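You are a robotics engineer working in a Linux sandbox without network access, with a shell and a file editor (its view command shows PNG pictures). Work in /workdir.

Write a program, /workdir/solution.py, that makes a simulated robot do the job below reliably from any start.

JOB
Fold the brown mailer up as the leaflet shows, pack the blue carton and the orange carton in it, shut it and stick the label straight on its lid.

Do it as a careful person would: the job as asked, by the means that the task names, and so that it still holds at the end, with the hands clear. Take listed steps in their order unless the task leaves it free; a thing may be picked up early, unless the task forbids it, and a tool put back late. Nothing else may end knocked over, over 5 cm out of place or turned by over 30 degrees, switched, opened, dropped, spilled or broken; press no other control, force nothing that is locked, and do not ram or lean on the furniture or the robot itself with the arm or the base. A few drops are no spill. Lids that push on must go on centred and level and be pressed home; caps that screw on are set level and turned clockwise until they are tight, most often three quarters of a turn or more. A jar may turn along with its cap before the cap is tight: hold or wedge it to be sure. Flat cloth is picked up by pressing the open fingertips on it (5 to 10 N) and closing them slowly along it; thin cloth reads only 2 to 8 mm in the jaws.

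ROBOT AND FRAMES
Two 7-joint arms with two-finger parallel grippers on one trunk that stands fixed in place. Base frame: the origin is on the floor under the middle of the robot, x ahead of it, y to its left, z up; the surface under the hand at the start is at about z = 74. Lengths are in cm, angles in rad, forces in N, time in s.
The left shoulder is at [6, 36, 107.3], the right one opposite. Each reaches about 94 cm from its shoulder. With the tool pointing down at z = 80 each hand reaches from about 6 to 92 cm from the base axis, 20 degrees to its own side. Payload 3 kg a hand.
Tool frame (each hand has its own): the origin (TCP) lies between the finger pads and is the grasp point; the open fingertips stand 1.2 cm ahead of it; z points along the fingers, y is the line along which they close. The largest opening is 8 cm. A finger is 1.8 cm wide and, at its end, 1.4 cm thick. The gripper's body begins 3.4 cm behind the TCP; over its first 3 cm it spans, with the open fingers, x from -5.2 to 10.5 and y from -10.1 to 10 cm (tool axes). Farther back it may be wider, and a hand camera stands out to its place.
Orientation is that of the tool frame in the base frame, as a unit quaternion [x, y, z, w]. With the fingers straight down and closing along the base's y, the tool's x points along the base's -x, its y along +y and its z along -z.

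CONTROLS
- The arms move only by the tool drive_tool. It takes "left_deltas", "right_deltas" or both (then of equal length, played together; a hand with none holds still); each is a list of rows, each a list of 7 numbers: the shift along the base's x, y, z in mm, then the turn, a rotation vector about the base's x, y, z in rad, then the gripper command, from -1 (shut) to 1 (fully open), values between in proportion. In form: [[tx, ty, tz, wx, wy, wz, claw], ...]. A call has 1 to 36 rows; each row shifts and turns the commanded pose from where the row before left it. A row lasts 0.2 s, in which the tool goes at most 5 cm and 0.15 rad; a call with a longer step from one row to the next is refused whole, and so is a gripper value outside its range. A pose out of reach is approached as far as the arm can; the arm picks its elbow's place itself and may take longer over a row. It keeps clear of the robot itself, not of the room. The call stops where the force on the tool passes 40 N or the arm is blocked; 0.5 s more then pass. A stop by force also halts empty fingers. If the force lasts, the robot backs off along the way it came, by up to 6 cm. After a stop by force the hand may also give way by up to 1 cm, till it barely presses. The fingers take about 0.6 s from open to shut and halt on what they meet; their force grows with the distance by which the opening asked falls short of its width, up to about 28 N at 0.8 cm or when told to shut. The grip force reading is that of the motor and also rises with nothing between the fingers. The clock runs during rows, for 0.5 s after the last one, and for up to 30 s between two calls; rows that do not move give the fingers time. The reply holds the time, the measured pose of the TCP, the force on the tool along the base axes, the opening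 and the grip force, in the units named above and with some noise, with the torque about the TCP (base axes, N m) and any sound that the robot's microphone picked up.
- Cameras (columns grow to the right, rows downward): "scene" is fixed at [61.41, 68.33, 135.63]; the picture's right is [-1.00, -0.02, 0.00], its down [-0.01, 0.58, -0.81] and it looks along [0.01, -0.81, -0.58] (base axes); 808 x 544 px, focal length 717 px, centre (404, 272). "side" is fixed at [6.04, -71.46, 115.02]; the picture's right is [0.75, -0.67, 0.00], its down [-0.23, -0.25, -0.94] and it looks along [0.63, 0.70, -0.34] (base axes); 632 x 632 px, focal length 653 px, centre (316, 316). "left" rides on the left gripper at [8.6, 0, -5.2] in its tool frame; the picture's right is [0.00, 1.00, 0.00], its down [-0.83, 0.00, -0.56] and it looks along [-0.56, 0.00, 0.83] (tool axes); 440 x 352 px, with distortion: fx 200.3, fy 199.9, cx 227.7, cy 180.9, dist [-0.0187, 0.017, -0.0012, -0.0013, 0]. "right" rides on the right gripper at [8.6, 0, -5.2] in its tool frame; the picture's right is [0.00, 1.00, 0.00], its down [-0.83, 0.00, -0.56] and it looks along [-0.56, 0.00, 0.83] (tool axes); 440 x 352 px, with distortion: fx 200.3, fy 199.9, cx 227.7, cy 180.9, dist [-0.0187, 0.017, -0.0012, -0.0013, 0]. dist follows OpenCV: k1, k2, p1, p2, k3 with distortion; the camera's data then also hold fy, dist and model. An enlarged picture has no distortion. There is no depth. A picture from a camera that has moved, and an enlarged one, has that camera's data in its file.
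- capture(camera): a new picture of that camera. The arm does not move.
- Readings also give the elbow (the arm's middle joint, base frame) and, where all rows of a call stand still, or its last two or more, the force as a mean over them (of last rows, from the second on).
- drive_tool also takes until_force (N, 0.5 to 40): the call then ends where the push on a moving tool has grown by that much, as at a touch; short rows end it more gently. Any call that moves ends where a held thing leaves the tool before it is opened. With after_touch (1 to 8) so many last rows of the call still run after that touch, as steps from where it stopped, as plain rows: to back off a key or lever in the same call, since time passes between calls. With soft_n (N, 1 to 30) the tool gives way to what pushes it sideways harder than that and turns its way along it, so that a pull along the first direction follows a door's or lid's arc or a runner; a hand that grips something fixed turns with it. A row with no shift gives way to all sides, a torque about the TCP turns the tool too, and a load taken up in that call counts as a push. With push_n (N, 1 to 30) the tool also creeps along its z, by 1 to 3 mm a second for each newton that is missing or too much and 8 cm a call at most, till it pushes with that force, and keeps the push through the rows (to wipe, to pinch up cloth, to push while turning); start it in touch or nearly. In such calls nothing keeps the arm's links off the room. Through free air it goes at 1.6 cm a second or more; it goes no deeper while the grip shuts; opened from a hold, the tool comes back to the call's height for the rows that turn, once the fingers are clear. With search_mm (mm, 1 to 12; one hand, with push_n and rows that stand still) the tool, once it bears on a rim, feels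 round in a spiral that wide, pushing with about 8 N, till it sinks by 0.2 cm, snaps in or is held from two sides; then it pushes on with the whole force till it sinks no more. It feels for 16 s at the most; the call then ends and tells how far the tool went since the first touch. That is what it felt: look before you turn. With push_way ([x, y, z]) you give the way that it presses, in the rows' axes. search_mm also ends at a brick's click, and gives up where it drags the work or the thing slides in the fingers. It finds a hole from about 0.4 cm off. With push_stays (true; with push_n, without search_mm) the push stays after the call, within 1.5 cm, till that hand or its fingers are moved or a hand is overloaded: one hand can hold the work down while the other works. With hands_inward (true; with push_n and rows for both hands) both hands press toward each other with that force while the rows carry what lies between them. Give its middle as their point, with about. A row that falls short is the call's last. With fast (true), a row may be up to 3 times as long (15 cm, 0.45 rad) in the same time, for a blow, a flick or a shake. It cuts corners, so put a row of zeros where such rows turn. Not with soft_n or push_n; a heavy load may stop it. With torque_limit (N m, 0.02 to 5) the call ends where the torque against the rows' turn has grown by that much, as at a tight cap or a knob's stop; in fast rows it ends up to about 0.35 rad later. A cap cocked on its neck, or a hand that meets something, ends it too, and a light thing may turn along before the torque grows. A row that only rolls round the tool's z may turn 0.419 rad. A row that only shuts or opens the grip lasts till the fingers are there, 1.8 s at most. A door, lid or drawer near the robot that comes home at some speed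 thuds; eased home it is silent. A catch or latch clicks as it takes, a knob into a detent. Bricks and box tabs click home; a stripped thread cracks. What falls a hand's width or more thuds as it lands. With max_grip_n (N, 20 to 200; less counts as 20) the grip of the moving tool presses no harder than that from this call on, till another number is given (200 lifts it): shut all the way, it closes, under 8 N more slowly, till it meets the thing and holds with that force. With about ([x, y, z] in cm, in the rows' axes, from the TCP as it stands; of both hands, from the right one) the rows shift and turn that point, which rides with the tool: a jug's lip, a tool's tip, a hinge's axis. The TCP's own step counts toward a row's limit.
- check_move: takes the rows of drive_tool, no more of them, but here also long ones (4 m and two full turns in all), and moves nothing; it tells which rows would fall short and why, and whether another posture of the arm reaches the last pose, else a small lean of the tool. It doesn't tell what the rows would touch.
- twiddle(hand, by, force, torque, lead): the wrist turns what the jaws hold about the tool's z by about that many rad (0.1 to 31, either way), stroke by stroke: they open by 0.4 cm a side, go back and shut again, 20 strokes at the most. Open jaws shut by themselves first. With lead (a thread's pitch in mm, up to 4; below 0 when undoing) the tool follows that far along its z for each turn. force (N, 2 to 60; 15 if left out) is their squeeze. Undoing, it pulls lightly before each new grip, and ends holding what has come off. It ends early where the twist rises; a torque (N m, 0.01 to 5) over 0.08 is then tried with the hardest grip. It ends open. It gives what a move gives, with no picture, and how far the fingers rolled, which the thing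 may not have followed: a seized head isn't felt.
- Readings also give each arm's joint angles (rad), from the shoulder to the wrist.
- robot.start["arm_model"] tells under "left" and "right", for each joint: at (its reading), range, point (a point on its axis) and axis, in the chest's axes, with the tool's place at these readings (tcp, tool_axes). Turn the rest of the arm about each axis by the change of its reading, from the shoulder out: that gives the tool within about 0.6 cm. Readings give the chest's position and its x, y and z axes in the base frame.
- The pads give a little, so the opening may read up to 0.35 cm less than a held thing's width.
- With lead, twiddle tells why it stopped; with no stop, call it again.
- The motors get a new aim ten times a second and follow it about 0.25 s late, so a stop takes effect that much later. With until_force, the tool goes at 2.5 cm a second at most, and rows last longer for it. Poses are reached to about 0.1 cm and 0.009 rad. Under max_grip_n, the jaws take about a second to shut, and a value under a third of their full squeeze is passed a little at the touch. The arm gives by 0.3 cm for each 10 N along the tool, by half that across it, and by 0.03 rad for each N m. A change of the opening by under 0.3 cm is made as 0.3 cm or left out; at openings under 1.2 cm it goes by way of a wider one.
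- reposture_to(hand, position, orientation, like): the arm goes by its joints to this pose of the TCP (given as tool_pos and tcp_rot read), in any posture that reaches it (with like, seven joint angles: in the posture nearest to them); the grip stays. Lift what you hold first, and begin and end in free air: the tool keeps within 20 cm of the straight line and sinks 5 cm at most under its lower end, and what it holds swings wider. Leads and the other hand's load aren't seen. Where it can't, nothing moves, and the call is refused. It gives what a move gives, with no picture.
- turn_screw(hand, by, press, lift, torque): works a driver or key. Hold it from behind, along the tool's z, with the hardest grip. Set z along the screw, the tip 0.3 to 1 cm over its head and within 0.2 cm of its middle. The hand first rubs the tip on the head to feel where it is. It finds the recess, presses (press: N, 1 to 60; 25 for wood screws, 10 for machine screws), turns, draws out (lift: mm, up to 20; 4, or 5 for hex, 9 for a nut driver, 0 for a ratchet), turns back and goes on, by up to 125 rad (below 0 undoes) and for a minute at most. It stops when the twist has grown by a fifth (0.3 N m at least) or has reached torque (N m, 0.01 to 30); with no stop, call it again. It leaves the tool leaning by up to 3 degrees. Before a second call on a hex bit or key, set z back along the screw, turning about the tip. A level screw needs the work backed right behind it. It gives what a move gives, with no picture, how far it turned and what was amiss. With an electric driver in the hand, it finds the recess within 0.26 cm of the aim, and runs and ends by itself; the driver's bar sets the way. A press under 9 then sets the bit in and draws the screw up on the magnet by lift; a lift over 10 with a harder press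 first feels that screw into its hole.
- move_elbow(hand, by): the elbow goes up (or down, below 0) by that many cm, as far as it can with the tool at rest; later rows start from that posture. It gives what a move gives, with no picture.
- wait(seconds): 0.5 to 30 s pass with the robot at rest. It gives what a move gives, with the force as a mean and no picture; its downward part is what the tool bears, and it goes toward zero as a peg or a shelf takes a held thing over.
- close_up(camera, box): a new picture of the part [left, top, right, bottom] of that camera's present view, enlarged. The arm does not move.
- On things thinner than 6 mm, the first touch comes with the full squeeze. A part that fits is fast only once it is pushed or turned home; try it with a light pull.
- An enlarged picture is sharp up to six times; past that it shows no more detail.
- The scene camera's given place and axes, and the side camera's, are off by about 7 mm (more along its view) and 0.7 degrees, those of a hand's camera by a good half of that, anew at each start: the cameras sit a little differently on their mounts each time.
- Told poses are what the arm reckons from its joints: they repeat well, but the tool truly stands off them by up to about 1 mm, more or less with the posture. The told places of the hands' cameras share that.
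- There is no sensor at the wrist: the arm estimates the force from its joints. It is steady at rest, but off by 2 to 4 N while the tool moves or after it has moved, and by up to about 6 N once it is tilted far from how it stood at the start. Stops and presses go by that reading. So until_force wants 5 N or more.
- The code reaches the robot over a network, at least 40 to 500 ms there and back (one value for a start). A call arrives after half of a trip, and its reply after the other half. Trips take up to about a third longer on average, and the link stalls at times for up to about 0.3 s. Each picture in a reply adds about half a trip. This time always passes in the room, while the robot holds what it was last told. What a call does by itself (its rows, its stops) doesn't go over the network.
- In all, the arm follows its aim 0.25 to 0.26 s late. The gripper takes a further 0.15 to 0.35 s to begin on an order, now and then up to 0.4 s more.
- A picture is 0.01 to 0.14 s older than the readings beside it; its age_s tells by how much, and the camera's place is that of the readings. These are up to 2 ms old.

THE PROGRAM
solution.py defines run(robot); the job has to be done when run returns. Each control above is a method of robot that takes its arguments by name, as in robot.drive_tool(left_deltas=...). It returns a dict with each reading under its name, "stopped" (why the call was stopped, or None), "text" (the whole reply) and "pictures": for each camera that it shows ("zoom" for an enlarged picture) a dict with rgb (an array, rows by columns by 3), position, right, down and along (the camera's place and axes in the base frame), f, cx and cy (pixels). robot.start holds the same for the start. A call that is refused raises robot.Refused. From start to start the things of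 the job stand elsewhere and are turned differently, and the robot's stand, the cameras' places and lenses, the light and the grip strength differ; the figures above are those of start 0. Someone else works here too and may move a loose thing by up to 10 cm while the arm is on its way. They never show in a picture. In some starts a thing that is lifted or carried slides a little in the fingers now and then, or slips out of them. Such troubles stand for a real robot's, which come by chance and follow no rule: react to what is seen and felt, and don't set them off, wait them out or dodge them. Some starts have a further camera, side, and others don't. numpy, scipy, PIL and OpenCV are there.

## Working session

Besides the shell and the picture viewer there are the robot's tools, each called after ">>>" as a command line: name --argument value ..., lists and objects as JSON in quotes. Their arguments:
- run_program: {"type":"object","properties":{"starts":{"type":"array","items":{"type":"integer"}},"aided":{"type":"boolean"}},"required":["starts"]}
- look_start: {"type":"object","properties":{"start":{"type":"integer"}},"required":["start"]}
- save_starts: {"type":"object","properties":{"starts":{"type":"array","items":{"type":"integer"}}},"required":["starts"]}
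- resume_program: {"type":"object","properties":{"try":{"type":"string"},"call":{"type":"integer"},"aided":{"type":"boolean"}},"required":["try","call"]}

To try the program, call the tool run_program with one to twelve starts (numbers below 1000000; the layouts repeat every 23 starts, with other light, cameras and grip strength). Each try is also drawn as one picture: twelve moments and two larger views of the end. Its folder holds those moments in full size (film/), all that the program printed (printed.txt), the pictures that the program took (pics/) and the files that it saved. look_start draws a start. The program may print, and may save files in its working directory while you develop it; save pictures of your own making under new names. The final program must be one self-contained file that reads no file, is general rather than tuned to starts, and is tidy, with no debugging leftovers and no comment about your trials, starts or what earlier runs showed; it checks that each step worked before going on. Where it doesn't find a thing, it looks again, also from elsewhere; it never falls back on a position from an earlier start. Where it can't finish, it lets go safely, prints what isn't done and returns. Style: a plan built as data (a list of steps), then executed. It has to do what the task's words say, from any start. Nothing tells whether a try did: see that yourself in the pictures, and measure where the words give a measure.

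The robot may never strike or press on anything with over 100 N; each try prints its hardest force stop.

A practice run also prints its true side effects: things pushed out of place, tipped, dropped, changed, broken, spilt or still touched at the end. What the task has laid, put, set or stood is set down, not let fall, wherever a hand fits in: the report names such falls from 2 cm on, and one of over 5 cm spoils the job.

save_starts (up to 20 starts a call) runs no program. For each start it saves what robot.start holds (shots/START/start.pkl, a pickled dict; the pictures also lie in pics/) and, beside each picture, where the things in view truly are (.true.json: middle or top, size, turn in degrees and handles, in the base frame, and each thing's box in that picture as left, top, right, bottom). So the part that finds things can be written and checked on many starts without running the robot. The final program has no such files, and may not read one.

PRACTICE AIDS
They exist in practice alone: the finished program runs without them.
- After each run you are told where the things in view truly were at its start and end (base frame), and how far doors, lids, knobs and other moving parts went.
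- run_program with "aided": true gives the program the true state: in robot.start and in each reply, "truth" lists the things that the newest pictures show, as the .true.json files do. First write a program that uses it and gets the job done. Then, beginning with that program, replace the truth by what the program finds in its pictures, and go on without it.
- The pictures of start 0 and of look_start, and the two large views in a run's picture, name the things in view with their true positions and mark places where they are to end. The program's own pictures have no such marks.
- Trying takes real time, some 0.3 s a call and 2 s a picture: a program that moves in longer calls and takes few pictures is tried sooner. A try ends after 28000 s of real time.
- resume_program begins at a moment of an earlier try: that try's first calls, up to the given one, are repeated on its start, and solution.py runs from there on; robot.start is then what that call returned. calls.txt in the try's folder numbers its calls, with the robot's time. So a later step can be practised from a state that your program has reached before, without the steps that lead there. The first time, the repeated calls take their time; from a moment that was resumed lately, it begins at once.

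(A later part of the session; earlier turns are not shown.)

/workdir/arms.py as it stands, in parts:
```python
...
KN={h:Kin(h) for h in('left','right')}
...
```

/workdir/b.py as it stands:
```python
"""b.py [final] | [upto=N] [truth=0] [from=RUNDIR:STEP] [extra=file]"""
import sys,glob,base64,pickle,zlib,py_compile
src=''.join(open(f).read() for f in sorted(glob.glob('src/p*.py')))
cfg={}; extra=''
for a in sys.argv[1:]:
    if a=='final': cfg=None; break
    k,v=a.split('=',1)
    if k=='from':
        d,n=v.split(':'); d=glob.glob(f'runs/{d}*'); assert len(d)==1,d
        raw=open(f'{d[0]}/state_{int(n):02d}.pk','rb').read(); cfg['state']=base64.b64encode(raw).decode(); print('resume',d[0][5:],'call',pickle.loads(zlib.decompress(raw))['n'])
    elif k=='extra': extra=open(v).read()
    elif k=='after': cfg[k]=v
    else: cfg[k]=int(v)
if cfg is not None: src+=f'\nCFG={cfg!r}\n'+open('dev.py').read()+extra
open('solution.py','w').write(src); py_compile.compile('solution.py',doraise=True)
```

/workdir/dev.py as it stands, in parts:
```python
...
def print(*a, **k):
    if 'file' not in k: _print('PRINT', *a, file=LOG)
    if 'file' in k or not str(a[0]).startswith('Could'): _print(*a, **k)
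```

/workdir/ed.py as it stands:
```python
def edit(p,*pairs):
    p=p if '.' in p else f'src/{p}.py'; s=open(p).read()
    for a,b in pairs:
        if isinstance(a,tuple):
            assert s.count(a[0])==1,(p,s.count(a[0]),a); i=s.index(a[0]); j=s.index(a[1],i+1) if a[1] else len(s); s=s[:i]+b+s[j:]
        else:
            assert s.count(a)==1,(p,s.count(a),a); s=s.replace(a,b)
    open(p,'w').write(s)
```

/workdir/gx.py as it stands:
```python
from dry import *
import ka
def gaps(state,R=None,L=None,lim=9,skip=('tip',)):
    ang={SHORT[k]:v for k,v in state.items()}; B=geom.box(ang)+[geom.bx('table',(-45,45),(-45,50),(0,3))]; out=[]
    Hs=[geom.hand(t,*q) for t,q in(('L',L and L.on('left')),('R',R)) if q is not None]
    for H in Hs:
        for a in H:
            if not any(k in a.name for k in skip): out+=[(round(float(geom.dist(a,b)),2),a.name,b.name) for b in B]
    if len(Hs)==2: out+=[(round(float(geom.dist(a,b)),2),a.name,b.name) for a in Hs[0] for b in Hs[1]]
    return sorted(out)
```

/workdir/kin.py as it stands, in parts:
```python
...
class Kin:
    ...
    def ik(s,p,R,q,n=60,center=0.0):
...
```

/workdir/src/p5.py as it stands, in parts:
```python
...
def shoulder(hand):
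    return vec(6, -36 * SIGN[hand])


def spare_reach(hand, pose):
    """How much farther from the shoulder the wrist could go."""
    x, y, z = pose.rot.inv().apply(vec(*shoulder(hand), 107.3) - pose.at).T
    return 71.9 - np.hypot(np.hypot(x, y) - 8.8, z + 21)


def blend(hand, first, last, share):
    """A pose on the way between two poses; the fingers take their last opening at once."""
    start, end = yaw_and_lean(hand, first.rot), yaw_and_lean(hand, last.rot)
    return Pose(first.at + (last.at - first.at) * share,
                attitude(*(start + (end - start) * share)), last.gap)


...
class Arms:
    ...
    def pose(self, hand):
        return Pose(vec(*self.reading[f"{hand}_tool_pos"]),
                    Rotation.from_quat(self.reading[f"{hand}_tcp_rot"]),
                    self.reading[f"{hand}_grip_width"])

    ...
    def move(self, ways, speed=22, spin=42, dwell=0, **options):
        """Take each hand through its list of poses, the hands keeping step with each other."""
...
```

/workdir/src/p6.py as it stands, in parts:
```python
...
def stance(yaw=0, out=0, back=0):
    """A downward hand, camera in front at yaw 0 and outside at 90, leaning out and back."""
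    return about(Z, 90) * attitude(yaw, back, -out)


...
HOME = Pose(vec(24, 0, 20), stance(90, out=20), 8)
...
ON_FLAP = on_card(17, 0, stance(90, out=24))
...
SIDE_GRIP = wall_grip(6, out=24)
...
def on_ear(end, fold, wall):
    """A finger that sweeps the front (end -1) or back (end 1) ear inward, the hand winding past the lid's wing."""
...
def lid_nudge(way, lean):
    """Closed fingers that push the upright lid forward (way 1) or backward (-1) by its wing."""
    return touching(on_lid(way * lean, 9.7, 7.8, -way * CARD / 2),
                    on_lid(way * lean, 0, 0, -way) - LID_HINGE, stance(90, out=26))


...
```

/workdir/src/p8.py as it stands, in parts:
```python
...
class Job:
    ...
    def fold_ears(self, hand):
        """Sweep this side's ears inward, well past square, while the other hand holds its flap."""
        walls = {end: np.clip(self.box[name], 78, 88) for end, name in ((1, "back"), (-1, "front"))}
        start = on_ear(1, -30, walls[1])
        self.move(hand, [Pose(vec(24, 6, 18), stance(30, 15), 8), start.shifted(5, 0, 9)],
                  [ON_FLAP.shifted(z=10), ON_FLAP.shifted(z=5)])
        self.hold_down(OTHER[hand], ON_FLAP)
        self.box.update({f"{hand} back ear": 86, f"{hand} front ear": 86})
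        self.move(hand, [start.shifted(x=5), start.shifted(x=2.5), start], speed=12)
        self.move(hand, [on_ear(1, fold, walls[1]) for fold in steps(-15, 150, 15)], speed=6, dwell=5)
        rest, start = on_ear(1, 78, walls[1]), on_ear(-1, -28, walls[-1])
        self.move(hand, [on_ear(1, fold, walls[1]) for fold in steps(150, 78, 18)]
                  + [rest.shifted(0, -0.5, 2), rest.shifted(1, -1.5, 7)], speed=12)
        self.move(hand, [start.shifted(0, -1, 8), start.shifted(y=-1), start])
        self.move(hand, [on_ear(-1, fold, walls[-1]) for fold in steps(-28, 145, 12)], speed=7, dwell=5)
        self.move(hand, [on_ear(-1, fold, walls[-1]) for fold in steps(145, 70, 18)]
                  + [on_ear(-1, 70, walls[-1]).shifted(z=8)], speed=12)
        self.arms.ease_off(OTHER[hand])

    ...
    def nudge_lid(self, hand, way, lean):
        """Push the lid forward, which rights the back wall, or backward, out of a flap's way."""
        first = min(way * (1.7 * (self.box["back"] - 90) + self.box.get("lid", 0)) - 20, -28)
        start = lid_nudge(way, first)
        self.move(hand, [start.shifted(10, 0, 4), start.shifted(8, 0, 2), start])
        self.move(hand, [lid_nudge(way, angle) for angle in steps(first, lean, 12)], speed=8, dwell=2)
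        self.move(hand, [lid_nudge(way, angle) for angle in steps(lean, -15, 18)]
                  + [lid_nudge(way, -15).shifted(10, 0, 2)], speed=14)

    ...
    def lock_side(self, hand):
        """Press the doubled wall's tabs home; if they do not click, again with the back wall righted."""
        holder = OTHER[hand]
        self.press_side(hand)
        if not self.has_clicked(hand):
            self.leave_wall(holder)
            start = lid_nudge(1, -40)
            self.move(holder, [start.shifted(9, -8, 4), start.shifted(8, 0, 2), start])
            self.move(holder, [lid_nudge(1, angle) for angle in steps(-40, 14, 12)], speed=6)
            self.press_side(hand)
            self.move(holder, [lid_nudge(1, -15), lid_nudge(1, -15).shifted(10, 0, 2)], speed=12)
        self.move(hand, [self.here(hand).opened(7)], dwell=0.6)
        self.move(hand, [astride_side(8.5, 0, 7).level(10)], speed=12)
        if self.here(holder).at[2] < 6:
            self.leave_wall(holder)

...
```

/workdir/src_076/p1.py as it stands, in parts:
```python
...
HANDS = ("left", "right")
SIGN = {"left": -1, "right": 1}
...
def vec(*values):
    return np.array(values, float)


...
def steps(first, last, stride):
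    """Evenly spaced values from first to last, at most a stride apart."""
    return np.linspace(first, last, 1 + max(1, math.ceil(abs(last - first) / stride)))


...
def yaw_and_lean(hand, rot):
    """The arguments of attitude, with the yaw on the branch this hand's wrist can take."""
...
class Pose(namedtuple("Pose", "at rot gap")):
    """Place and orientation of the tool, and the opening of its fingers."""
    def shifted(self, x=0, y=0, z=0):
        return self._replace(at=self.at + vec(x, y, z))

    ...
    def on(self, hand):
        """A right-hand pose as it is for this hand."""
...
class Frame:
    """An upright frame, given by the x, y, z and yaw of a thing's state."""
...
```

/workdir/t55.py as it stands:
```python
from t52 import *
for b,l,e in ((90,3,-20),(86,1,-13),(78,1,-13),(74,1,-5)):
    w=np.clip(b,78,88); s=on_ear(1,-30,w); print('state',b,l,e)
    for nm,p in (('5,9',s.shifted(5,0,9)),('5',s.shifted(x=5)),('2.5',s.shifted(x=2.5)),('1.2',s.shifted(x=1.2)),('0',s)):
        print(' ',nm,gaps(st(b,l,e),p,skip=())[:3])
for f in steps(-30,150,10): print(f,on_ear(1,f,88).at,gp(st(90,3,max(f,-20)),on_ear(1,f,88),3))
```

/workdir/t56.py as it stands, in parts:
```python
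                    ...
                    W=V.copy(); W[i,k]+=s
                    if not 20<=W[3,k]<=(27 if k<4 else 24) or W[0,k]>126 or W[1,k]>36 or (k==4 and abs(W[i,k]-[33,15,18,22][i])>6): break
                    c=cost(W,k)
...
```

```bash
cd /workdir; cat > e30.py <<'E'
from ed import edit
edit('p8',
(('''        first = min(way * (1.7''','''        self.move(hand, [lid_nudge(way, angle) for angle in steps(lean, -15'''),
'''        start = lid_nudge(way, -20).shifted(y=3 * way)
        self.move(hand, [start.shifted(10, 0, 4), start.shifted(8, 0, 2), start])
        self.move(hand, [lid_nudge(way, angle) for angle in steps(-20, lean, 12)], speed=8, dwell=2)
'''),
('''            start = lid_nudge(1, -40)
''','''            start = lid_nudge(1, -20).shifted(y=3)
'''),
('''steps(-40, 14, 12)], speed=6)''','''steps(-20, 14, 12)], speed=6)'''))
E
python3 e30.py; cat > t57.py <<'E'
from gx import *
for w,bs in ((1,(66,70,76,80,88)),(-1,(88,))):
  for b in bs:
    s={'front':86,'back':b,'lid':1,'right wing':1,'right back ear':85,'right front ear':85}
    p=lid_nudge(w,-20).shifted(y=3*w); print(b,p.at,gaps(s,p,SIDE_GRIP,skip=('Ltip','Lshin'))[:3])
E
python3 t57.py; sed -n 80,120p dry.py; (time python3 dry.py 19; python3 dry.py 18; python3 dry.py 0) 2>&1 | cut -c1-200
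```

```text
66 [ 9.98 12.72 12.35] [(-0.13, 'Rshin+', 'rlw'), (0.13, 'Rtip+', 'rlw'), (0.66, 'Rblk', 'tf')]
70 [ 9.98 12.72 12.35] [(0.38, 'Rshin+', 'rlw'), (0.42, 'Rblk', 'tf'), (0.73, 'Lroot-', 'fw')]
76 [ 9.98 12.72 12.35] [(0.73, 'Lroot-', 'fw'), (0.74, 'Lroot-', 'lfe'), (1.06, 'Lroot+', 'fw')]
80 [ 9.98 12.72 12.35] [(0.73, 'Lroot-', 'fw'), (0.74, 'Lroot-', 'lfe'), (1.06, 'Lroot+', 'fw')]
88 [ 9.98 12.72 12.35] [(0.73, 'Lroot-', 'fw'), (0.74, 'Lroot-', 'lfe'), (0.94, 'Lbody', 'llw')]
88 [ 9.98 -1.88 12.35] [(0.73, 'Lroot-', 'fw'), (0.74, 'Lroot-', 'lfe'), (0.94, 'Lbody', 'llw')]
            m=AR.KN[h].margin(e['q'][h])
            if x>.3 or m.min()<.03: out[k+(h[0],'reach')]=max(out.get(k+(h[0],'reach'),(0,)),(round(x,1),f'q{m.argmin()+1}'))
    for e in r.log[::3]:
        d=AR.armarm(e['q']['left'],e['q']['right'])[0]; k=(e['step'][:22],e['line'],'arms')
        if d[0]<2: out[k]=min(out.get(k,(9,)),d)
    return out
if __name__=='__main__':
    for n in map(int,sys.argv[1:]):
        r,j,c=dry(n); print(n,f"site {j.site['x']:.0f},{j.site['y']} bench {j.bench['x']:.0f} t={r.t:.0f}",{k.split()[0]+k.split()[2][0]:v for k,v in c.items() if k.startswith(('move','slide'))},'blocked',((swept(EDGE_SWEEP,j.site)|swept(BENCH_SWEEP,j.site,j.bench))&j.obstacles).sum())
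        for k,v in kin_report(r).items(): print('    ',k,v)
19 site 46,-26 bench 58 t=662 {'moveb': 1, 'moveo': 1, 'slidem': 1} blocked 16
     ('fold and lock the left', 457, 'arms') (0.3, 'bulge', 'bulge')
     ('fold and lock the left', 458, 'arms') (0.8, 'bulge', 'bulge')
     ('fold and lock the left', 427, 'arms') (0.4, 'bulge', 'bulge')
     ('fold and lock the left', 478, 'arms') (0.2, 'bulge', 'bulge')
     ('fold and lock the left', 480, 'arms') (1.0, 'bulge', 'bulge')
     ('fold and lock the left', 482, 'arms') (0.7, 'bulge', 'bulge')
     ('fold and lock the left', 483, 'arms') (0.7, 'bulge', 'bulge')
     ('fold and lock the left', 484, 'arms') (0.5, 'bulge', 'bulge')
     ('fold and lock the left', 471, 'arms') (0.5, 'bulge', 'bulge')
     ('fold and lock the left', 472, 'arms') (0.1, 'bulge', 'bulge')
     ('fold and lock the left', 94, 'arms') (0.2, 'bulge', 'bulge')
     ('fold and lock the left', 95, 'arms') (-0.2, 'bulge', 'bulge')
     ('fold and lock the left', 44, 'arms') (-0.1, 'bulge', 'bulge')
     ('fold and lock the righ', 427, 'arms') (0.5, 'bulge', 'bulge')
     ('fold and lock the righ', 478, 'arms') (-0.7, 'bulge', 'bulge')
     ('fold and lock the righ', 480, 'arms') (0.8, 'bulge', 'bulge')
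     ('fold and lock the righ', 482, 'arms') (0.2, 'bulge', 'bulge')
     ('fold and lock the righ', 483, 'arms') (0.2, 'bulge', 'bulge')
     ('fold and lock the righ', 484, 'arms') (0.4, 'bulge', 'bulge')
     ('fold and lock the righ', 471, 'arms') (0.4, 'bulge', 'bulge')
     ('fold and lock the righ', 472, 'arms') (1.5, 'bulge', 'bulge')
     ('fold and lock the righ', 95, 'arms') (1.6, 'bulge', 'bulge')

real	0m4.246s
user	0m4.380s
sys	0m0.072s
18 site 61,8 bench 61 t=639 {'moveo': 1, 'slidem': 2} blocked 0
     ('fold the left ears in', 390, 'arms') (1.5, 'bulge', 'bulge')
     ('fold the left ears in', 392, 'arms') (1.5, 'bulge', 'bulge')
     ('fold and lock the left', 457, 'arms') (-1.1, 'bulge', 'bulge')
     ('fold and lock the left', 458, 'arms') (-0.8, 'bulge', 'bulge')
     ('fold and lock the left', 427, 'arms') (-4.3, 'bulge', 'bulge')
     ('fold and lock the left', 478, 'arms') (-5.4, 'bulge', 'bulge')
     ('fold and lock the left', 480, 'arms') (-4.5, 'bulge', 'bulge')
     ('fold and lock the left', 482, 'arms') (-4.5, 'bulge', 'bulge')
     ('fold and lock the left', 483, 'arms') (-4.5, 'bulge', 'bulge')
     ('fold and lock the left', 484, 'arms') (-4.4, 'bulge', 'bulge')
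     ('fold and lock the left', 471, 'arms') (-4.4, 'bulge', 'bulge')
     ('fold and lock the left', 472, 'arms') (-4.0, 'bulge', 'bulge')
     ('fold and lock the left', 94, 'arms') (-2.7, 'bulge', 'bulge')
     ('fold and lock the left', 95, 'arms') (-3.0, 'bulge', 'bulge')
     ('fold and lock the righ', 457, 'arms') (-3.3, 'bulge', 'bulge')
     ('fold and lock the righ', 458, 'arms') (-3.0, 'bulge', 'bulge')
     ('fold and lock the righ', 425, 'arms') (1.1, 'bulge', 'bulge')
     ('fold and lock the righ', 427, 'arms') (-3.8, 'bulge', 'bulge')
     ('fold and lock the righ', 478, 'arms') (-3.7, 'bulge', 'bulge')
     ('fold and lock the righ', 480, 'arms') (-3.3, 'bulge', 'bulge')
     ('fold and lock the righ', 482, 'arms') (-3.2, 'bulge', 'bulge')
     ('fold and lock the righ', 483, 'arms') (-3.2, 'bulge', 'bulge')
     ('fold and lock the righ', 484, 'arms') (-3.5, 'bulge', 'bulge')
     ('fold and lock the righ', 471, 'arms') (-3.5, 'bulge', 'bulge')
     ('fold and lock the righ', 472, 'arms') (-3.9, 'bulge', 'bulge')
     ('fold and lock the righ', 94, 'arms') (-3.4, 'bulge', 'bulge')
     ('fold and lock the righ', 95, 'arms') (-3.6, 'bulge', 'bulge')
0 site 51,-8 bench 58 t=659 {'moveo': 1, 'slidem': 2} blocked 3
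     ('fold the front wall up', 329, 'l', 'reach') (np.float64(0.5), 'q7')
     ('fold the front wall up', 331, 'l', 'reach') (np.float64(0.0), 'q7')
     ('fold the front wall up', 44, 'l', 'reach') (np.float64(1.0), 'q7')
     ('fold the left ears in', 390, 'l', 'reach') (np.float64(7.6), 'q6')
     ('fold the left ears in', 392, 'l', 'reach') (np.float64(6.5), 'q5')
     ('fold the left ears in', 394, 'l', 'reach') (np.float64(1.1), 'q5')
     ('fold the left ears in', 395, 'l', 'reach') (np.float64(8.0), 'q5')
     ('fold the left ears in', 396, 'l', 'reach') (np.float64(9.5), 'q5')
     ('fold the left ears in', 44, 'l', 'reach') (np.float64(57.9), 'q6')
     ('fold the right ears in', 390, 'arms') (1.0, 'bulge', 'bulge')
     ('fold the right ears in', 392, 'arms') (1.0, 'bulge', 'bulge')
     ('fold the left ears in', 390, 'arms') (1.8, 'fore', 'bulge')
     ('fold and lock the left', 457, 'arms') (-2.1, 'bulge', 'bulge')
     ('fold and lock the left', 458, 'arms') (-1.2, 'bulge', 'bulge')
     ('fold and lock the left', 425, 'arms') (1.7, 'bulge', 'bulge')
     ('fold and lock the left', 427, 'arms') (-1.7, 'bulge', 'bulge')
     ('fold and lock the left', 478, 'arms') (-1.7, 'bulge', 'bulge')
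     ('fold and lock the left', 480, 'arms') (-1.0, 'bulge', 'bulge')
     ('fold and lock the left', 482, 'arms') (-1.1, 'bulge', 'bulge')
     ('fold and lock the left', 483, 'arms') (-1.1, 'bulge', 'bulge')
     ('fold and lock the left', 484, 'arms') (-1.4, 'bulge', 'bulge')
     ('fold and lock the left', 471, 'arms') (-1.4, 'bulge', 'bulge')
     ('fold and lock the left', 472, 'arms') (-1.6, 'bulge', 'bulge')
     ('fold and lock the left', 94, 'arms') (-1.2, 'bulge', 'bulge')
     ('fold and lock the left', 95, 'arms') (-1.6, 'bulge', 'bulge')
     ('fold and lock the left', 44, 'arms') (-0.2, 'bulge', 'bulge')
     ('fold and lock the righ', 457, 'arms') (0.1, 'bulge', 'bulge')
     ('fold and lock the righ', 458, 'arms') (0.9, 'bulge', 'bulge')
     ('fold and lock the righ', 427, 'arms') (-3.5, 'bulge', 'bulge')
     ('fold and lock the righ', 478, 'arms') (-4.4, 'bulge', 'bulge')
     ('fold and lock the righ', 480, 'arms') (-3.1, 'bulge', 'bulge')
     ('fold and lock the righ', 482, 'arms') (-3.5, 'bulge', 'bulge')
     ('fold and lock the righ', 483, 'arms') (-3.5, 'bulge', 'bulge')
     ('fold and lock the righ', 484, 'arms') (-3.4, 'bulge', 'bulge')
     ('fold and lock the righ', 471, 'arms') (-3.4, 'bulge', 'bulge')
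     ('fold and lock the righ', 472, 'arms') (-2.5, 'bulge', 'bulge')
     ('fold and lock the righ', 94, 'arms') (-1.6, 'bulge', 'bulge')
     ('fold and lock the righ', 95, 'arms') (-1.8, 'bulge', 'bulge')
     ('fold and lock the righ', 44, 'arms') (0.2, 'bulge', 'bulge')
```

```bash
cd /workdir; cat kin.py | head -50; cat > t58.py <<'E'
from dry import *
for bx,by in ((57,-8),(57,-26),(57,12),(61,12),(61,-26)):
  F=Frame(bx,by,74,-90)
  for h in HANDS:
    p=F.pose(HOME.on(h)); o=p.at[:2]-shoulder(h); b=math.atan2(o[1],o[0]); q=vec(SIGN[h]*b,.2,0,1.95,0,1,SIGN[h]*(b-math.radians(yaw_and_lean(h,p.rot)[0])))
    q,e=AR.KN[h].ik(p.at,p.rot,q); s=on_ear(1,-30,86); way=[HOME,Pose(vec(24, 6, 18), stance(30, 15), 8),s.shifted(5,0,9),s.shifted(x=5),s]+[on_ear(1,f,86) for f in steps(-15,150,15)]
    way=[F.pose(w.on(h)) for w in way]; Q=[];E=[]
    for a,c in zip(way,way[1:]):
        for t in steps(0,1,.2)[1:]:
            p=blend(h,a,c,t); q,e=AR.KN[h].ik(p.at,p.rot,q,n=12); Q.append(q); E.append(e)
    Q=np.array(Q); print(bx,by,h,'err',round(max(E),1),'min',Q.min(0).round(1),'max',Q.max(0).round(1),'reach',round(min(spare_reach(h,w) for w in way),1))
E
python3 t58.py
```

```text
import numpy as np, pickle
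from scipy.spatial.transform import Rotation as Ro
_S=pickle.load(open('/workdir/shots/0/start.pkl','rb'))
MODEL=_S['arm_model']; CH=np.array([0,0.02,107.29])
def rot(a,t):
    K=np.array([[0,-a[2],a[1]],[a[2],0,-a[0]],[-a[1],a[0],0]]); return np.eye(3)+np.sin(t)*K+(1-np.cos(t))*K@K
class Kin:
    def __init__(s,h):
        m=MODEL[h]; s.at=np.array(m['at']); s.rng=np.array(m['range']); s.pt=np.array(m['point'])+CH
        s.ax=np.array(m['axis']); s.ax/=np.linalg.norm(s.ax,axis=1)[:,None]; s.tcp=np.array(m['tcp'])+CH; s.R0=np.array(m['tool_axes']).T
    def fk(s,q):
        R=np.eye(3); t=np.zeros(3); P=[];X=[]
        for i in range(7):
            P.append(R@s.pt[i]+t); X.append(R@s.ax[i]); r=rot(s.ax[i],q[i]-s.at[i])
            t=t+R@(s.pt[i]-r@s.pt[i]); R=R@r
        return R@s.tcp+t,R@s.R0,np.array(P),np.array(X)
    def ik(s,p,R,q,n=60,center=0.0):
        R=R.as_matrix(); q=np.array(q,float); mid=s.rng.mean(1); half=(s.rng[:,1]-s.rng[:,0])/2
        for i in range(n):
            tp,tR,P,X=s.fk(q); e=np.r_[(p-tp)/30,Ro.from_matrix(R@tR.T).as_rotvec()]
            if np.linalg.norm(e)<1e-4 and center==0: break
            J=np.vstack([np.cross(X,tp-P).T/30,X.T]); Jp=J.T@np.linalg.inv(J@J.T+1e-4*np.eye(6))
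            d=Jp@e; g=-((q-mid)/half)**5*center; d=d+g-Jp@(J@g)
            d*=min(1,.4/max(1e-9,np.abs(d).max())); q=np.clip(q+d,s.rng[:,0],s.rng[:,1])
        tp,tR,P,X=s.fk(q)
        return q,np.linalg.norm(p-tp)+30*Ro.from_matrix(R@tR.T).magnitude()
    def margin(s,q): return np.minimum(q-s.rng[:,0],s.rng[:,1]-q)
57 -8 left err 3.7 min [-0.1  0.2 -0.1  1.1  0.4 -0.6 -2.5] max [ 0.7  1.1  0.8  2.2  2.8  0.7 -0.5] reach 18.2
57 -8 right err 0.0 min [-0.3  0.1 -0.1  1.8  0.4 -0.4 -2.6] max [ 0.1  0.8  0.6  2.3  2.1  0.8 -0.8] reach 21.8
57 -26 left err 0.0 min [ 0.4  0.4 -0.6  1.2  0.4 -0.2 -2. ] max [1.3 1.2 0.5 2.  1.  0.8 0.3] reach 6.1
57 -26 right err 0.0 min [-0.5  0.2 -0.1  2.   0.3 -0.  -2.7] max [ 0.   0.7  0.5  2.4  1.5  0.9 -1.1] reach 19.5
57 12 left err 0.0 min [-0.3  0.1 -0.   1.9  0.4 -0.4 -2.6] max [-0.   0.8  0.7  2.3  2.   0.8 -0.9] reach 22.0
57 12 right err 12.0 min [-0.2  0.2 -0.1  0.7  0.4 -0.6 -2.5] max [ 0.7  1.3  1.1  2.2  2.9  0.7 -0.5] reach 16.0
61 12 left err 0.0 min [-0.3  0.2 -0.1  1.9  0.4 -0.  -2.5] max [ 0.6  0.7  0.6  2.2  1.5  0.9 -0.7] reach 18.1
61 12 right err 0.0 min [-0.   0.3 -0.5  1.6  0.4 -0.2 -2.2] max [ 1.2  1.   0.8  2.1  1.3  0.8 -0. ] reach 13.1
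61 -26 left err 0.0 min [ 0.3  0.5 -0.6  1.1  0.3 -0.  -1.9] max [1.2 1.3 0.3 1.8 0.9 0.8 0.4] reach 3.5
61 -26 right err 0.0 min [-0.5  0.3 -0.1  1.8  0.3  0.  -2.7] max [ 0.1  0.7  0.4  2.3  1.3  1.  -1. ] reach 15.7
```

```bash
cd /workdir; sed -i "s/or W\[0,k\]>126 or/or W[0,k]>126 or np.hypot(W[1,k],W[2,k])>31.5 or/; s/^V=np.array.*/V=np.array([[124,91,65,46,33],[24,26,27,24,19],[-5,0,12,19,20],[27,27,27,27,24]],float)/" t56.py; python3 t56.py | awk 'NR>4' | cut -c1-100 | awk 'NR==1||NR>17'
```

```text
[[124, 113, 62, 44, 28], [24, 26, 29, 25, 20], [-5, -8, 11, 19, 24], [27, 27, 27, 27, 24]]
(-5, 78) [(1.03, 'Rbody', 'rlw'), (1.29, 'Rcam', 'floor')]
(-5, 83) [(1.29, 'Rcam', 'floor'), (1.44, 'Rbody', 'rlw')]
(0, 90) [(1.08, 'Rblk', 'rlw'), (1.29, 'Rcam', 'floor')]
(5, 90) [(1.04, 'Rblk', 'rlw'), (1.45, 'Rcam', 'floor')]
(10, 90) [(0.85, 'Rshin+', 'rfe'), (1.19, 'Rblk', 'rlw')]
(15, 90) [(0.56, 'Rblk', 'rlw'), (0.67, 'Rshin+', 'rfe')]
(20, 90) [(0.56, 'Rblk', 'rlw'), (0.56, 'Rshin+', 'fw')]
(25, 90) [(0.55, 'Rblk', 'rlw'), (0.66, 'Rshin+', 'fw')]
(30, 90) [(0.51, 'Rblk', 'rlw'), (0.83, 'Rshin+', 'fw')]
(35, 90) [(0.64, 'Rblk', 'rlw'), (0.88, 'Rshin+', 'fw')]
(40, 90) [(0.75, 'Rblk', 'rlw'), (0.9, 'Rroot+', 'fw')]
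(45, 90) [(0.86, 'Rblk', 'rlw'), (0.95, 'Rroot+', 'fw')]
(50, 90) [(0.94, 'Rblk', 'rlw'), (1.0, 'Rblk', 'l')]
(55, 90) [(0.93, 'Rcam', 'rfe'), (0.93, 'Rblk', 'l')]
```

```bash
cd /workdir; python3 - <<'E'
from ed import edit
edit('p6',('[124, 91, 59, 46, 33, 20, 13], [24, 26, 34, 34, 21, 10, 10], [-5, 0, 15, 20, 20, 16, 18]','[124, 100, 63, 44, 30, 20, 13], [24, 26, 28, 24, 18, 10, 10], [-5, -3, 12, 19, 21, 16, 18]'))
E
python3 t55.py | tail -19 | cut -c1-120 | head -11; python3 t58.py
```

```text
-30.0 [14.25  4.63  3.36] [(0.52, 'Rblk', 'rlw'), (0.78, 'Rtip+', 'riw'), (1.08, 'Rtip+', 'table')]
-20.0 [14.22  3.72  3.54] [(0.67, 'Rblk', 'rlw'), (1.16, 'Rtip+', 'riw'), (1.31, 'Rtip+', 'rwt')]
-10.0 [14.05  2.81  3.72] [(0.81, 'Rblk', 'rlw'), (1.52, 'Rbody', 'rlw'), (1.56, 'Rtip+', 'riw')]
0.0 [13.73  1.94  3.92] [(0.96, 'Rblk', 'rlw'), (1.55, 'Rbody', 'rlw'), (2.0, 'Rtip+', 'riw')]
10.0 [11.69  1.13  4.05] [(0.78, 'Rshin+', 'rfe'), (0.87, 'Rroot+', 'rfe'), (1.23, 'Rbody', 'rlw')]
20.0 [10.22  1.08  4.28] [(0.43, 'Rshin+', 'fw'), (0.49, 'Rshin+', 'rfe'), (0.57, 'Rroot+', 'fw')]
30.0 [9.19 1.09 4.4 ] [(0.7, 'Rblk', 'rlw'), (0.8, 'Rroot+', 'fw'), (0.85, 'Rshin+', 'fw')]
40.0 [8.54 0.78 4.33] [(0.83, 'Rroot+', 'fw'), (0.91, 'Rshin+', 'fw'), (0.92, 'Rblk', 'rlw')]
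50.0 [7.84 0.6  4.23] [(0.92, 'Rblk', 'l'), (0.92, 'Rblk', 'rlw'), (0.94, 'Rroot+', 'fw')]
60.0 [7.21 0.37 4.16] [(0.8, 'Rblk', 'rlw'), (0.97, 'Rblk', 'l'), (0.97, 'Rroot+', 'fw')]
70.0 [6.73 0.09 4.1 ] [(0.96, 'Rroot+', 'fw'), (1.08, 'Rshin+', 'fw'), (1.11, 'Rblk', 'l')]
57 -8 left err 0.0 min [ 0.1  0.2 -0.5  1.9  0.4 -0.2 -2.3] max [ 1.2  0.8  0.5  2.2  1.3  0.7 -0.2] reach 18.2
57 -8 right err 0.0 min [-0.2  0.1 -0.1  1.8  0.4 -0.4 -2.6] max [ 0.1  0.8  0.6  2.3  2.2  0.8 -0.8] reach 21.8
57 -26 left err 0.0 min [ 0.4  0.4 -0.6  1.3  0.4  0.1 -2. ] max [1.3 1.2 0.3 2.  0.8 0.8 0.4] reach 6.1
57 -26 right err 0.0 min [-0.5  0.2 -0.1  2.   0.3 -0.  -2.7] max [ 0.   0.7  0.5  2.3  1.5  0.9 -1.1] reach 19.5
57 12 left err 0.0 min [-0.2  0.1 -0.   1.9  0.4 -0.4 -2.6] max [ 0.   0.8  0.6  2.3  2.1  0.8 -0.9] reach 22.0
57 12 right err 0.0 min [ 0.2  0.2 -0.5  1.8  0.4 -0.1 -2.2] max [ 1.3  0.9  0.4  2.2  1.2  0.7 -0.1] reach 16.0
61 12 left err 0.0 min [-0.2  0.2 -0.1  1.9  0.4 -0.1 -2.5] max [ 0.6  0.7  0.5  2.2  1.4  0.9 -0.7] reach 18.1
61 12 right err 0.0 min [ 0.1  0.3 -0.5  1.6  0.4 -0.  -2.2] max [ 1.2  1.   0.3  2.1  1.   0.8 -0. ] reach 13.1
61 -26 left err 0.0 min [ 0.3  0.5 -0.6  1.1  0.3  0.1 -1.9] max [1.2 1.3 0.3 1.8 0.7 0.8 0.4] reach 3.5
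61 -26 right err 0.0 min [-0.4  0.3 -0.1  1.8  0.3  0.  -2.7] max [ 0.2  0.7  0.4  2.3  1.3  1.  -1. ] reach 15.7
```

```bash
cd /workdir; python3 - <<'E'
from ed import edit
edit('p8',('''        self.move(hand, [Pose(vec(24, 6, 18), stance(30, 15), 8), start.shifted(5, 0, 9)],
                  [ON_FLAP.shifted(z=10), ON_FLAP.shifted(z=5)])''','''        self.move(hand, [start.shifted(5, 0, 9)], [ON_FLAP.shifted(z=10), ON_FLAP.shifted(z=5)])'''))
E
python3 dry.py 18 21 19 0 | grep -v bulge | cut -c1-150; python3 b.py upto=12 scene=0
```

```text
18 site 61,8 bench 61 t=637 {'moveo': 1, 'slidem': 2} blocked 0
21 site 56,-8 bench 57 t=606 {'slidem': 1} blocked 0
     ('fold the front wall up', 329, 'l', 'reach') (np.float64(0.3), 'q7')
     ('fold the front wall up', 331, 'l', 'reach') (np.float64(0.0), 'q7')
     ('fold the right ears in', 394, 'r', 'reach') (np.float64(0.1), 'q6')
     ('fold the right ears in', 395, 'r', 'reach') (np.float64(3.8), 'q6')
     ('fold the right ears in', 44, 'r', 'reach') (np.float64(111.4), 'q2')
     ('fold the left ears in', 389, 'l', 'reach') (np.float64(4.0), 'q6')
     ('fold the left ears in', 391, 'l', 'reach') (np.float64(1.5), 'q5')
     ('fold the left ears in', 393, 'l', 'reach') (np.float64(0.0), 'q5')
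     ('fold the left ears in', 394, 'l', 'reach') (np.float64(3.5), 'q5')
     ('fold the left ears in', 395, 'l', 'reach') (np.float64(5.8), 'q5')
     ('fold the left ears in', 44, 'l', 'reach') (np.float64(57.9), 'q6')
19 site 46,-26 bench 58 t=657 {'moveb': 1, 'moveo': 1, 'slidem': 1} blocked 16
0 site 51,-8 bench 58 t=654 {'moveo': 1, 'slidem': 2} blocked 3
     ('fold the front wall up', 329, 'l', 'reach') (np.float64(0.5), 'q7')
     ('fold the front wall up', 331, 'l', 'reach') (np.float64(0.0), 'q7')
     ('fold the front wall up', 44, 'l', 'reach') (np.float64(1.0), 'q7')
```

>>> run_program --starts '[248,251,249,253]' --aided true

```text
start 248: the program ran to its end; ended at 482 s after 203 calls; force stops 0; side effects: none; picture: runs/083_start248/film.png
truly, at the start (base frame, cm): brown mailer middle [67.5, 5.0, 74.1], turned 158.0 degrees; blue carton middle [67.7, -26.9, 75.1], turned -151.0 degrees; brown mailer inside top [67.4, 4.6, 74.3], turned 158.0 degrees; orange carton middle [82.9, -19.1, 75.1], turned -167.0 degrees; label middle [87.8, 42.0, 81.5], turned -114.0 degrees; brown mailer right front ear middle [60.5, 16.4, 74.1], turned to -0.0 degrees (shut 90.0, open 0.0); brown mailer right wall top middle [54.1, 10.4, 74.1], turned to -0.0 degrees (shut 90.0, open 0.0); brown mailer right inner wall middle [51.4, 11.5, 74.1], turned to -0.0 degrees (shut 90.0, open 0.0); brown mailer right outer wall middle [56.9, 9.3, 74.1], turned to -0.0 degrees (shut 90.0, open 0.0); brown mailer front wall middle [70.6, 12.4, 74.1], turned to 0.0 degrees (shut 90.0, open 0.0); brown mailer tuck flap middle [58.7, -16.8, 74.1], turned to -0.0 degrees (shut 90.0, open 0.0); brown mailer right back ear middle [54.5, 1.7, 74.1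], turned to 0.0 degrees (shut 90.0, open 0.0); brown mailer lid middle [61.5, -9.8, 74.1], turned to -0.0 degrees (shut 90.0, open 0.0); brown mailer left lid wing middle [70.4, -13.5, 74.1], turned to 0.0 degrees (shut 90.0, open 0.0); brown mailer back wall middle [64.5, -2.5, 74.1], turned to -0.0 degrees (shut 90.0, open 0.0); brown mailer left front ear middle [80.6, 8.2, 74.1], turned to -0.0 degrees (shut 90.0, open 0.0)
truly, at the end (base frame, cm): brown mailer middle [60.8, 7.8, 74.1], turned -90.0 degrees; blue carton middle [67.7, -26.9, 75.1], turned -151.0 degrees; brown mailer inside top [61.2, 7.8, 74.3], turned -90.0 degrees; orange carton middle [80.0, -23.8, 75.1], turned 91.0 degrees; label middle [87.8, 42.0, 81.5], turned -114.0 degrees; brown mailer right lid wing middle [67.2, -1.8, 84.7], turned to -1.7 degrees (shut 90.0, open 0.0); brown mailer left lid wing middle [67.0, 17.4, 84.7], turned to 1.3 degrees (shut 90.0, open 0.0); brown mailer right wall top middle [60.9, -0.7, 79.5], turned to 89.4 degrees (shut 90.0, open 0.0); brown mailer left wall top middle [60.8, 16.3, 79.5], turned to 89.7 degrees (shut 90.0, open 0.0); brown mailer right outer wall middle [60.9, -1.1, 76.8], turned to 89.5 degrees (shut 90.0, open 0.0); brown mailer right back ear middle [64.0, -0.7, 76.7], turned to 89.5 degrees (shut 90.0, open 0.0); brown mailer right inner wall middle [60.9, -0.4, 76.9], turned to 89.8 degrees (shut 90.0, open 0.0); brown mailer left outer wall middle [60.8, 16.6, 76.8], turned to 89.5 degrees (shut 90.0, open 0.0); brown mailer right front ear middle [57.8, -0.7, 76.7], turned to 89.5 degrees (shut 90.0, open 0.0); brown mailer left back ear middle [63.9, 16.3, 76.7], turned to 89.5 degrees (shut 90.0, open 0.0); brown mailer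 left inner wall middle [60.8, 15.9, 76.9], turned to 89.6 degrees (shut 90.0, open 0.0)
truly, parts that move: brown mailer right front ear turns from 90 (shut) to 0 (open) degrees: -0 at the start, -28.9 to 145.4 on the way, 89.5 at the end; brown mailer right wall top turns from 90 (shut) to 0 (open) degrees: -0 at the start, -0.4 to 99 on the way, 89.4 at the end; brown mailer right inner wall turns from 90 (shut) to 0 (open) degrees: -0 at the start, -0.1 to 99.2 on the way, 89.8 at the end; brown mailer right outer wall turns from 90 (shut) to 0 (open) degrees: -0 at the start, -1 to 90.3 on the way, 89.5 at the end; brown mailer front wall turns from 90 (shut) to 0 (open) degrees: 0 at the start, 0 to 147.2 on the way, 89 at the end; brown mailer tuck flap turns from 90 (shut) to 0 (open) degrees: -0 at the start, -0 to 0.1 on the way, 0.1 at the end; brown mailer right back ear turns from 90 (shut) to 0 (open) degrees: 0 at the start, -35.1 to 145.9 on the way, 89.5 at the end; brown mailer lid turns from 90 (shut) to 0 (open) degrees: -0 at the start, -21.2 to 10.2 on the way, -7.8 at the end
END

start 251: the program ran to its end; ended at 335 s after 175 calls; force stops 3, the hardest at 40 N; side effects: none; picture: runs/083_start251/film.png
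truly, at the start (base frame, cm): brown mailer middle [63.8, -27.7, 74.1], turned -18.0 degrees; blue carton middle [66.2, -44.7, 75.1], turned 90.0 degrees; brown mailer inside top [63.9, -27.3, 74.3], turned -18.0 degrees; orange carton middle [78.2, -45.1, 75.1], turned -164.0 degrees; label middle [71.6, 23.8, 81.5], turned -76.0 degrees; brown mailer tuck flap middle [71.1, -5.4, 74.1], turned to -0.0 degrees (shut 90.0, open 0.0); brown mailer left lid wing middle [59.6, -9.4, 74.1], turned to 0.0 degrees (shut 90.0, open 0.0); brown mailer lid middle [68.7, -12.5, 74.1], turned to -0.0 degrees (shut 90.0, open 0.0); brown mailer left back ear middle [55.9, -16.8, 74.1], turned to 0.0 degrees (shut 90.0, open 0.0); brown mailer back wall middle [66.3, -20.0, 74.1], turned to -0.0 degrees (shut 90.0, open 0.0); brown mailer right lid wing middle [77.9, -15.4, 74.1], turned to 0.0 degrees (shut 90.0, open 0.0); brown mailer left front ear middle [51.0, -31.8, 74.1], turned to -0.0 degrees (shut 90.0, open 0.0); brown mailer front wall middle [61.3, -35.3, 74.1], turned to 0.0 degrees (shut 90.0, open 0.0); label feeder middle [76.1, 24.8, 77.7], turned -76.0 degrees; brown mailer right back ear middle [76.6, -23.5, 74.1], turned to 0.0 degrees (shut 90.0, open 0.0); brown mailer left outer wall middle [52.9, -24.1, 74.1], turned to -0.0 degrees (shut 90.0, open 0.0)
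truly, at the end (base frame, cm): brown mailer middle [59.9, -6.5, 74.2], turned -87.0 degrees; blue carton middle [66.2, -44.7, 75.1], turned 90.0 degrees; brown mailer inside top [60.3, -6.5, 74.3], turned -87.0 degrees; orange carton middle [78.2, -45.1, 75.1], turned -164.0 degrees; label middle [69.4, 22.8, 77.3], turned -77.0 degrees; brown mailer left lid wing middle [67.0, 3.5, 84.6], turned to 0.6 degrees (shut 90.0, open 0.0); brown mailer right lid wing middle [67.7, -15.7, 84.6], turned to 9.6 degrees (shut 90.0, open 0.0); brown mailer right inner wall middle [60.8, -23.9, 74.2], turned to 0.3 degrees (shut 90.0, open 0.0); brown mailer left inner wall middle [59.0, 10.9, 74.2], turned to 0.4 degrees (shut 90.0, open 0.0); brown mailer right wall top middle [60.6, -20.9, 74.2], turned to -0.3 degrees (shut 90.0, open 0.0); brown mailer left back ear middle [65.8, 4.6, 76.5], turned to -12.1 degrees (shut 90.0, open 0.0); label feeder middle [76.1, 24.8, 77.7], turned -76.0 degrees; brown mailer left wall top middle [59.2, 8.0, 74.2], turned to -0.4 degrees (shut 90.0, open 0.0); brown mailer right back ear middle [64.0, -14.8, 77.1], turned to 88.5 degrees (shut 90.0, open 0.0); brown mailer right front ear middle [56.7, -15.5, 77.1], turned to 81.3 degrees (shut 90.0, open 0.0); brown mailer right outer wall middle [60.5, -18.0, 74.2], turned to -0.0 degrees (shut 90.0, open 0.0)
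truly, parts that move: brown mailer tuck flap turns from 90 (shut) to 0 (open) degrees: -0 at the start, -0 to -0 on the way, 0 at the end; brown mailer left lid wing turns from 90 (shut) to 0 (open) degrees: 0 at the start, 0 to 0.6 on the way, 0.6 at the end; brown mailer lid turns from 90 (shut) to 0 (open) degrees: -0 at the start, -0 to 10.6 on the way, 0.7 at the end; brown mailer left back ear turns from 90 (shut) to 0 (open) degrees: 0 at the start, -28.1 to 1.2 on the way, -12.1 at the end; brown mailer back wall turns from 90 (shut) to 0 (open) degrees: -0 at the start, -0.4 to 148.3 on the way, 77.7 at the end; brown mailer right lid wing turns from 90 (shut) to 0 (open) degrees: 0 at the start, 0 to 24.9 on the way, 9.6 at the end; brown mailer left front ear turns from 90 (shut) to 0 (open) degrees: -0 at the start, -27.9 to -0 on the way, -12.6 at the end; brown mailer front wall turns from 90 (shut) to 0 (open) degrees: 0 at the start, 0 to 146.8 on the way, 79.6 at the end
GAVE UP fold the left ears in every try has failed

start 249: the program ran to its end; ended at 479 s after 231 calls; force stops 1, the hardest at 40 N; side effects: none; picture: runs/083_start249/film.png
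truly, at the start (base frame, cm): brown mailer middle [58.1, -18.9, 74.1], turned -23.0 degrees; blue carton middle [52.2, -37.7, 75.1], turned 80.0 degrees; brown mailer inside top [58.2, -18.5, 74.3], turned -23.0 degrees; orange carton middle [76.6, -37.8, 75.1], turned 46.0 degrees; label middle [49.9, 9.9, 81.5], turned -65.0 degrees; label feeder middle [54.0, 11.8, 77.7], turned -65.0 degrees; brown mailer left lid wing middle [55.4, -0.4, 74.1], turned to 0.0 degrees (shut 90.0, open 0.0); brown mailer left back ear middle [51.1, -7.4, 74.1], turned to 0.0 degrees (shut 90.0, open 0.0); brown mailer tuck flap middle [67.1, 2.8, 74.1], turned to -0.0 degrees (shut 90.0, open 0.0); brown mailer lid middle [64.2, -4.2, 74.1], turned to -0.0 degrees (shut 90.0, open 0.0); brown mailer left inner wall middle [42.0, -12.2, 74.1], turned to 0.0 degrees (shut 90.0, open 0.0); brown mailer left wall top middle [44.7, -13.3, 74.1], turned to 0.0 degrees (shut 90.0, open 0.0); brown mailer left outer wall middle [47.4, -14.4, 74.1], turned to -0.0 degrees (shut 90.0, open 0.0); brown mailer back wall middle [61.2, -11.4, 74.1], turned to -0.0 degrees (shut 90.0, open 0.0); brown mailer front wall middle [55.0, -26.3, 74.1], turned to 0.0 degrees (shut 90.0, open 0.0); brown mailer right lid wing middle [73.1, -7.8, 74.1], turned to 0.0 degrees (shut 90.0, open 0.0)
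truly, at the end (base frame, cm): brown mailer middle [57.2, -24.0, 74.1], turned -89.0 degrees; blue carton middle [70.9, -46.8, 75.1], turned 90.0 degrees; orange carton middle [81.6, -46.9, 75.1], turned 90.0 degrees; label middle [49.9, 9.9, 81.5], turned -65.0 degrees; brown mailer right lid wing middle [63.6, -33.5, 84.7], turned to -1.7 degrees (shut 90.0, open 0.0); brown mailer left lid wing middle [63.2, -14.2, 84.8], turned to 1.3 degrees (shut 90.0, open 0.0); brown mailer right wall top middle [57.3, -32.5, 79.5], turned to 88.1 degrees (shut 90.0, open 0.0); label feeder middle [54.0, 11.8, 77.7], turned -65.0 degrees; brown mailer left wall top middle [57.0, -15.4, 79.5], turned to 88.7 degrees (shut 90.0, open 0.0); brown mailer right back ear middle [60.4, -32.4, 76.7], turned to 89.5 degrees (shut 90.0, open 0.0); brown mailer right outer wall middle [57.3, -32.8, 76.8], turned to 89.5 degrees (shut 90.0, open 0.0); brown mailer right inner wall middle [57.3, -32.1, 76.9], turned to 91.1 degrees (shut 90.0, open 0.0); brown mailer left back ear middle [60.1, -15.4, 76.7], turned to 89.5 degrees (shut 90.0, open 0.0); brown mailer tuck flap middle [64.5, -23.8, 92.1], turned to -0.1 degrees (shut 90.0, open 0.0); brown mailer left outer wall middle [57.0, -15.1, 76.8], turned to 89.5 degrees (shut 90.0, open 0.0); brown mailer right front ear middle [54.2, -32.5, 76.7], turned to 89.5 degrees (shut 90.0, open 0.0)
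truly, parts that move: brown mailer left lid wing turns from 90 (shut) to 0 (open) degrees: 0 at the start, 0 to 6.3 on the way, 1.3 at the end; brown mailer left back ear turns from 90 (shut) to 0 (open) degrees: 0 at the start, -28.3 to 150.5 on the way, 89.5 at the end; brown mailer tuck flap turns from 90 (shut) to 0 (open) degrees: -0 at the start, -0.1 to -0 on the way, -0.1 at the end; brown mailer lid turns from 90 (shut) to 0 (open) degrees: -0 at the start, -20.3 to 10.4 on the way, -7.4 at the end; brown mailer left inner wall turns from 90 (shut) to 0 (open) degrees: 0 at the start, -0.1 to 96.2 on the way, 90.6 at the end; brown mailer left wall top turns from 90 (shut) to 0 (open) degrees: 0 at the start, -0.5 to 98.8 on the way, 88.7 at the end; brown mailer left outer wall turns from 90 (shut) to 0 (open) degrees: -0 at the start, -0 to 90.5 on the way, 89.5 at the end; brown mailer back wall turns from 90 (shut) to 0 (open) degrees: -0 at the start, -0 to 148.4 on the way, 87.9 at the end
END

start 253: the program ran to its end; ended at 401 s after 203 calls; force stops 3, the hardest at 40 N; side effects: none; picture: runs/083_start253/film.png
truly, at the start (base frame, cm): brown mailer middle [59.4, -3.4, 74.1], turned -157.0 degrees; blue carton middle [61.6, -42.1, 75.1], turned 76.0 degrees; brown mailer inside top [59.6, -3.8, 74.3], turned -157.0 degrees; orange carton middle [51.9, -35.4, 75.1], turned 75.0 degrees; label middle [69.2, 24.1, 81.5], turned -77.0 degrees; brown mailer front wall middle [56.3, 4.0, 74.1], turned to 0.0 degrees (shut 90.0, open 0.0); brown mailer left front ear middle [66.3, 8.1, 74.1], turned to -0.0 degrees (shut 90.0, open 0.0); brown mailer right front ear middle [46.3, -0.3, 74.1], turned to -0.0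 degrees (shut 90.0, open 0.0); label feeder middle [73.6, 25.2, 77.7], turned -77.0 degrees; brown mailer right lid wing middle [56.7, -21.9, 74.1], turned to 0.0 degrees (shut 90.0, open 0.0); brown mailer left outer wall middle [70.0, 1.1, 74.1], turned to -0.0 degrees (shut 90.0, open 0.0); brown mailer left wall top middle [72.8, 2.2, 74.1], turned to 0.0 degrees (shut 90.0, open 0.0); brown mailer tuck flap middle [68.5, -25.0, 74.1], turned to -0.0 degrees (shut 90.0, open 0.0); brown mailer right outer wall middle [48.8, -7.8, 74.1], turned to -0.0 degrees (shut 90.0, open 0.0); brown mailer left inner wall middle [75.5, 3.3, 74.1], turned to 0.0 degrees (shut 90.0, open 0.0); brown mailer right wall top middle [46.0, -9.0, 74.1], turned to -0.0 degrees (shut 90.0, open 0.0)
truly, at the end (base frame, cm): brown mailer middle [57.2, -8.0, 74.2], turned -89.0 degrees; blue carton middle [61.6, -42.1, 75.1], turned 76.0 degrees; brown mailer inside top [57.6, -8.0, 74.3], turned -89.0 degrees; orange carton middle [48.4, -43.9, 75.1], turned -180.0 degrees; label middle [69.2, 24.1, 81.5], turned -77.0 degrees; brown mailer left lid wing middle [64.4, 1.7, 84.6], turned to 0.4 degrees (shut 90.0, open 0.0); brown mailer right lid wing middle [64.5, -17.5, 84.7], turned to 9.8 degrees (shut 90.0, open 0.0); brown mailer right inner wall middle [57.5, -25.5, 74.2], turned to 0.2 degrees (shut 90.0, open 0.0); label feeder middle [73.6, 25.2, 77.7], turned -77.0 degrees; brown mailer left inner wall middle [56.8, 9.4, 74.2], turned to 0.4 degrees (shut 90.0, open 0.0); brown mailer left back ear middle [63.3, 2.9, 76.5], turned to -11.7 degrees (shut 90.0, open 0.0); brown mailer right wall top middle [57.5, -22.5, 74.2], turned to -0.2 degrees (shut 90.0, open 0.0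); brown mailer left wall top middle [56.9, 6.4, 74.2], turned to -0.4 degrees (shut 90.0, open 0.0); brown mailer right back ear middle [60.9, -16.7, 77.1], turned to 85.3 degrees (shut 90.0, open 0.0); brown mailer right outer wall middle [57.4, -19.5, 74.2], turned to -0.0 degrees (shut 90.0, open 0.0); brown mailer tuck flap middle [66.0, -7.9, 91.9], turned to -0.0 degrees (shut 90.0, open 0.0)
truly, parts that move: brown mailer front wall turns from 90 (shut) to 0 (open) degrees: 0 at the start, -0.5 to 147.6 on the way, 80.7 at the end; brown mailer left front ear turns from 90 (shut) to 0 (open) degrees: -0 at the start, -31 to 1.3 on the way, -13.7 at the end; brown mailer right front ear turns from 90 (shut) to 0 (open) degrees: -0 at the start, -31 to 148.8 on the way, 86.7 at the end; brown mailer right lid wing turns from 90 (shut) to 0 (open) degrees: 0 at the start, 0 to 24.8 on the way, 9.8 at the end; brown mailer left outer wall turns from 90 (shut) to 0 (open) degrees: -0 at the start, -0 to 3.6 on the way, 0.1 at the end; brown mailer left wall top turns from 90 (shut) to 0 (open) degrees: 0 at the start, -0.6 to 1.6 on the way, -0.4 at the end; brown mailer tuck flap turns from 90 (shut) to 0 (open) degrees: -0 at the start, -0 to -0 on the way, -0 at the end; brown mailer right outer wall turns from 90 (shut) to 0 (open) degrees: -0 at the start, -0 to 0.3 on the way, -0 at the end
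GAVE UP fold the left ears in every try has failed
```

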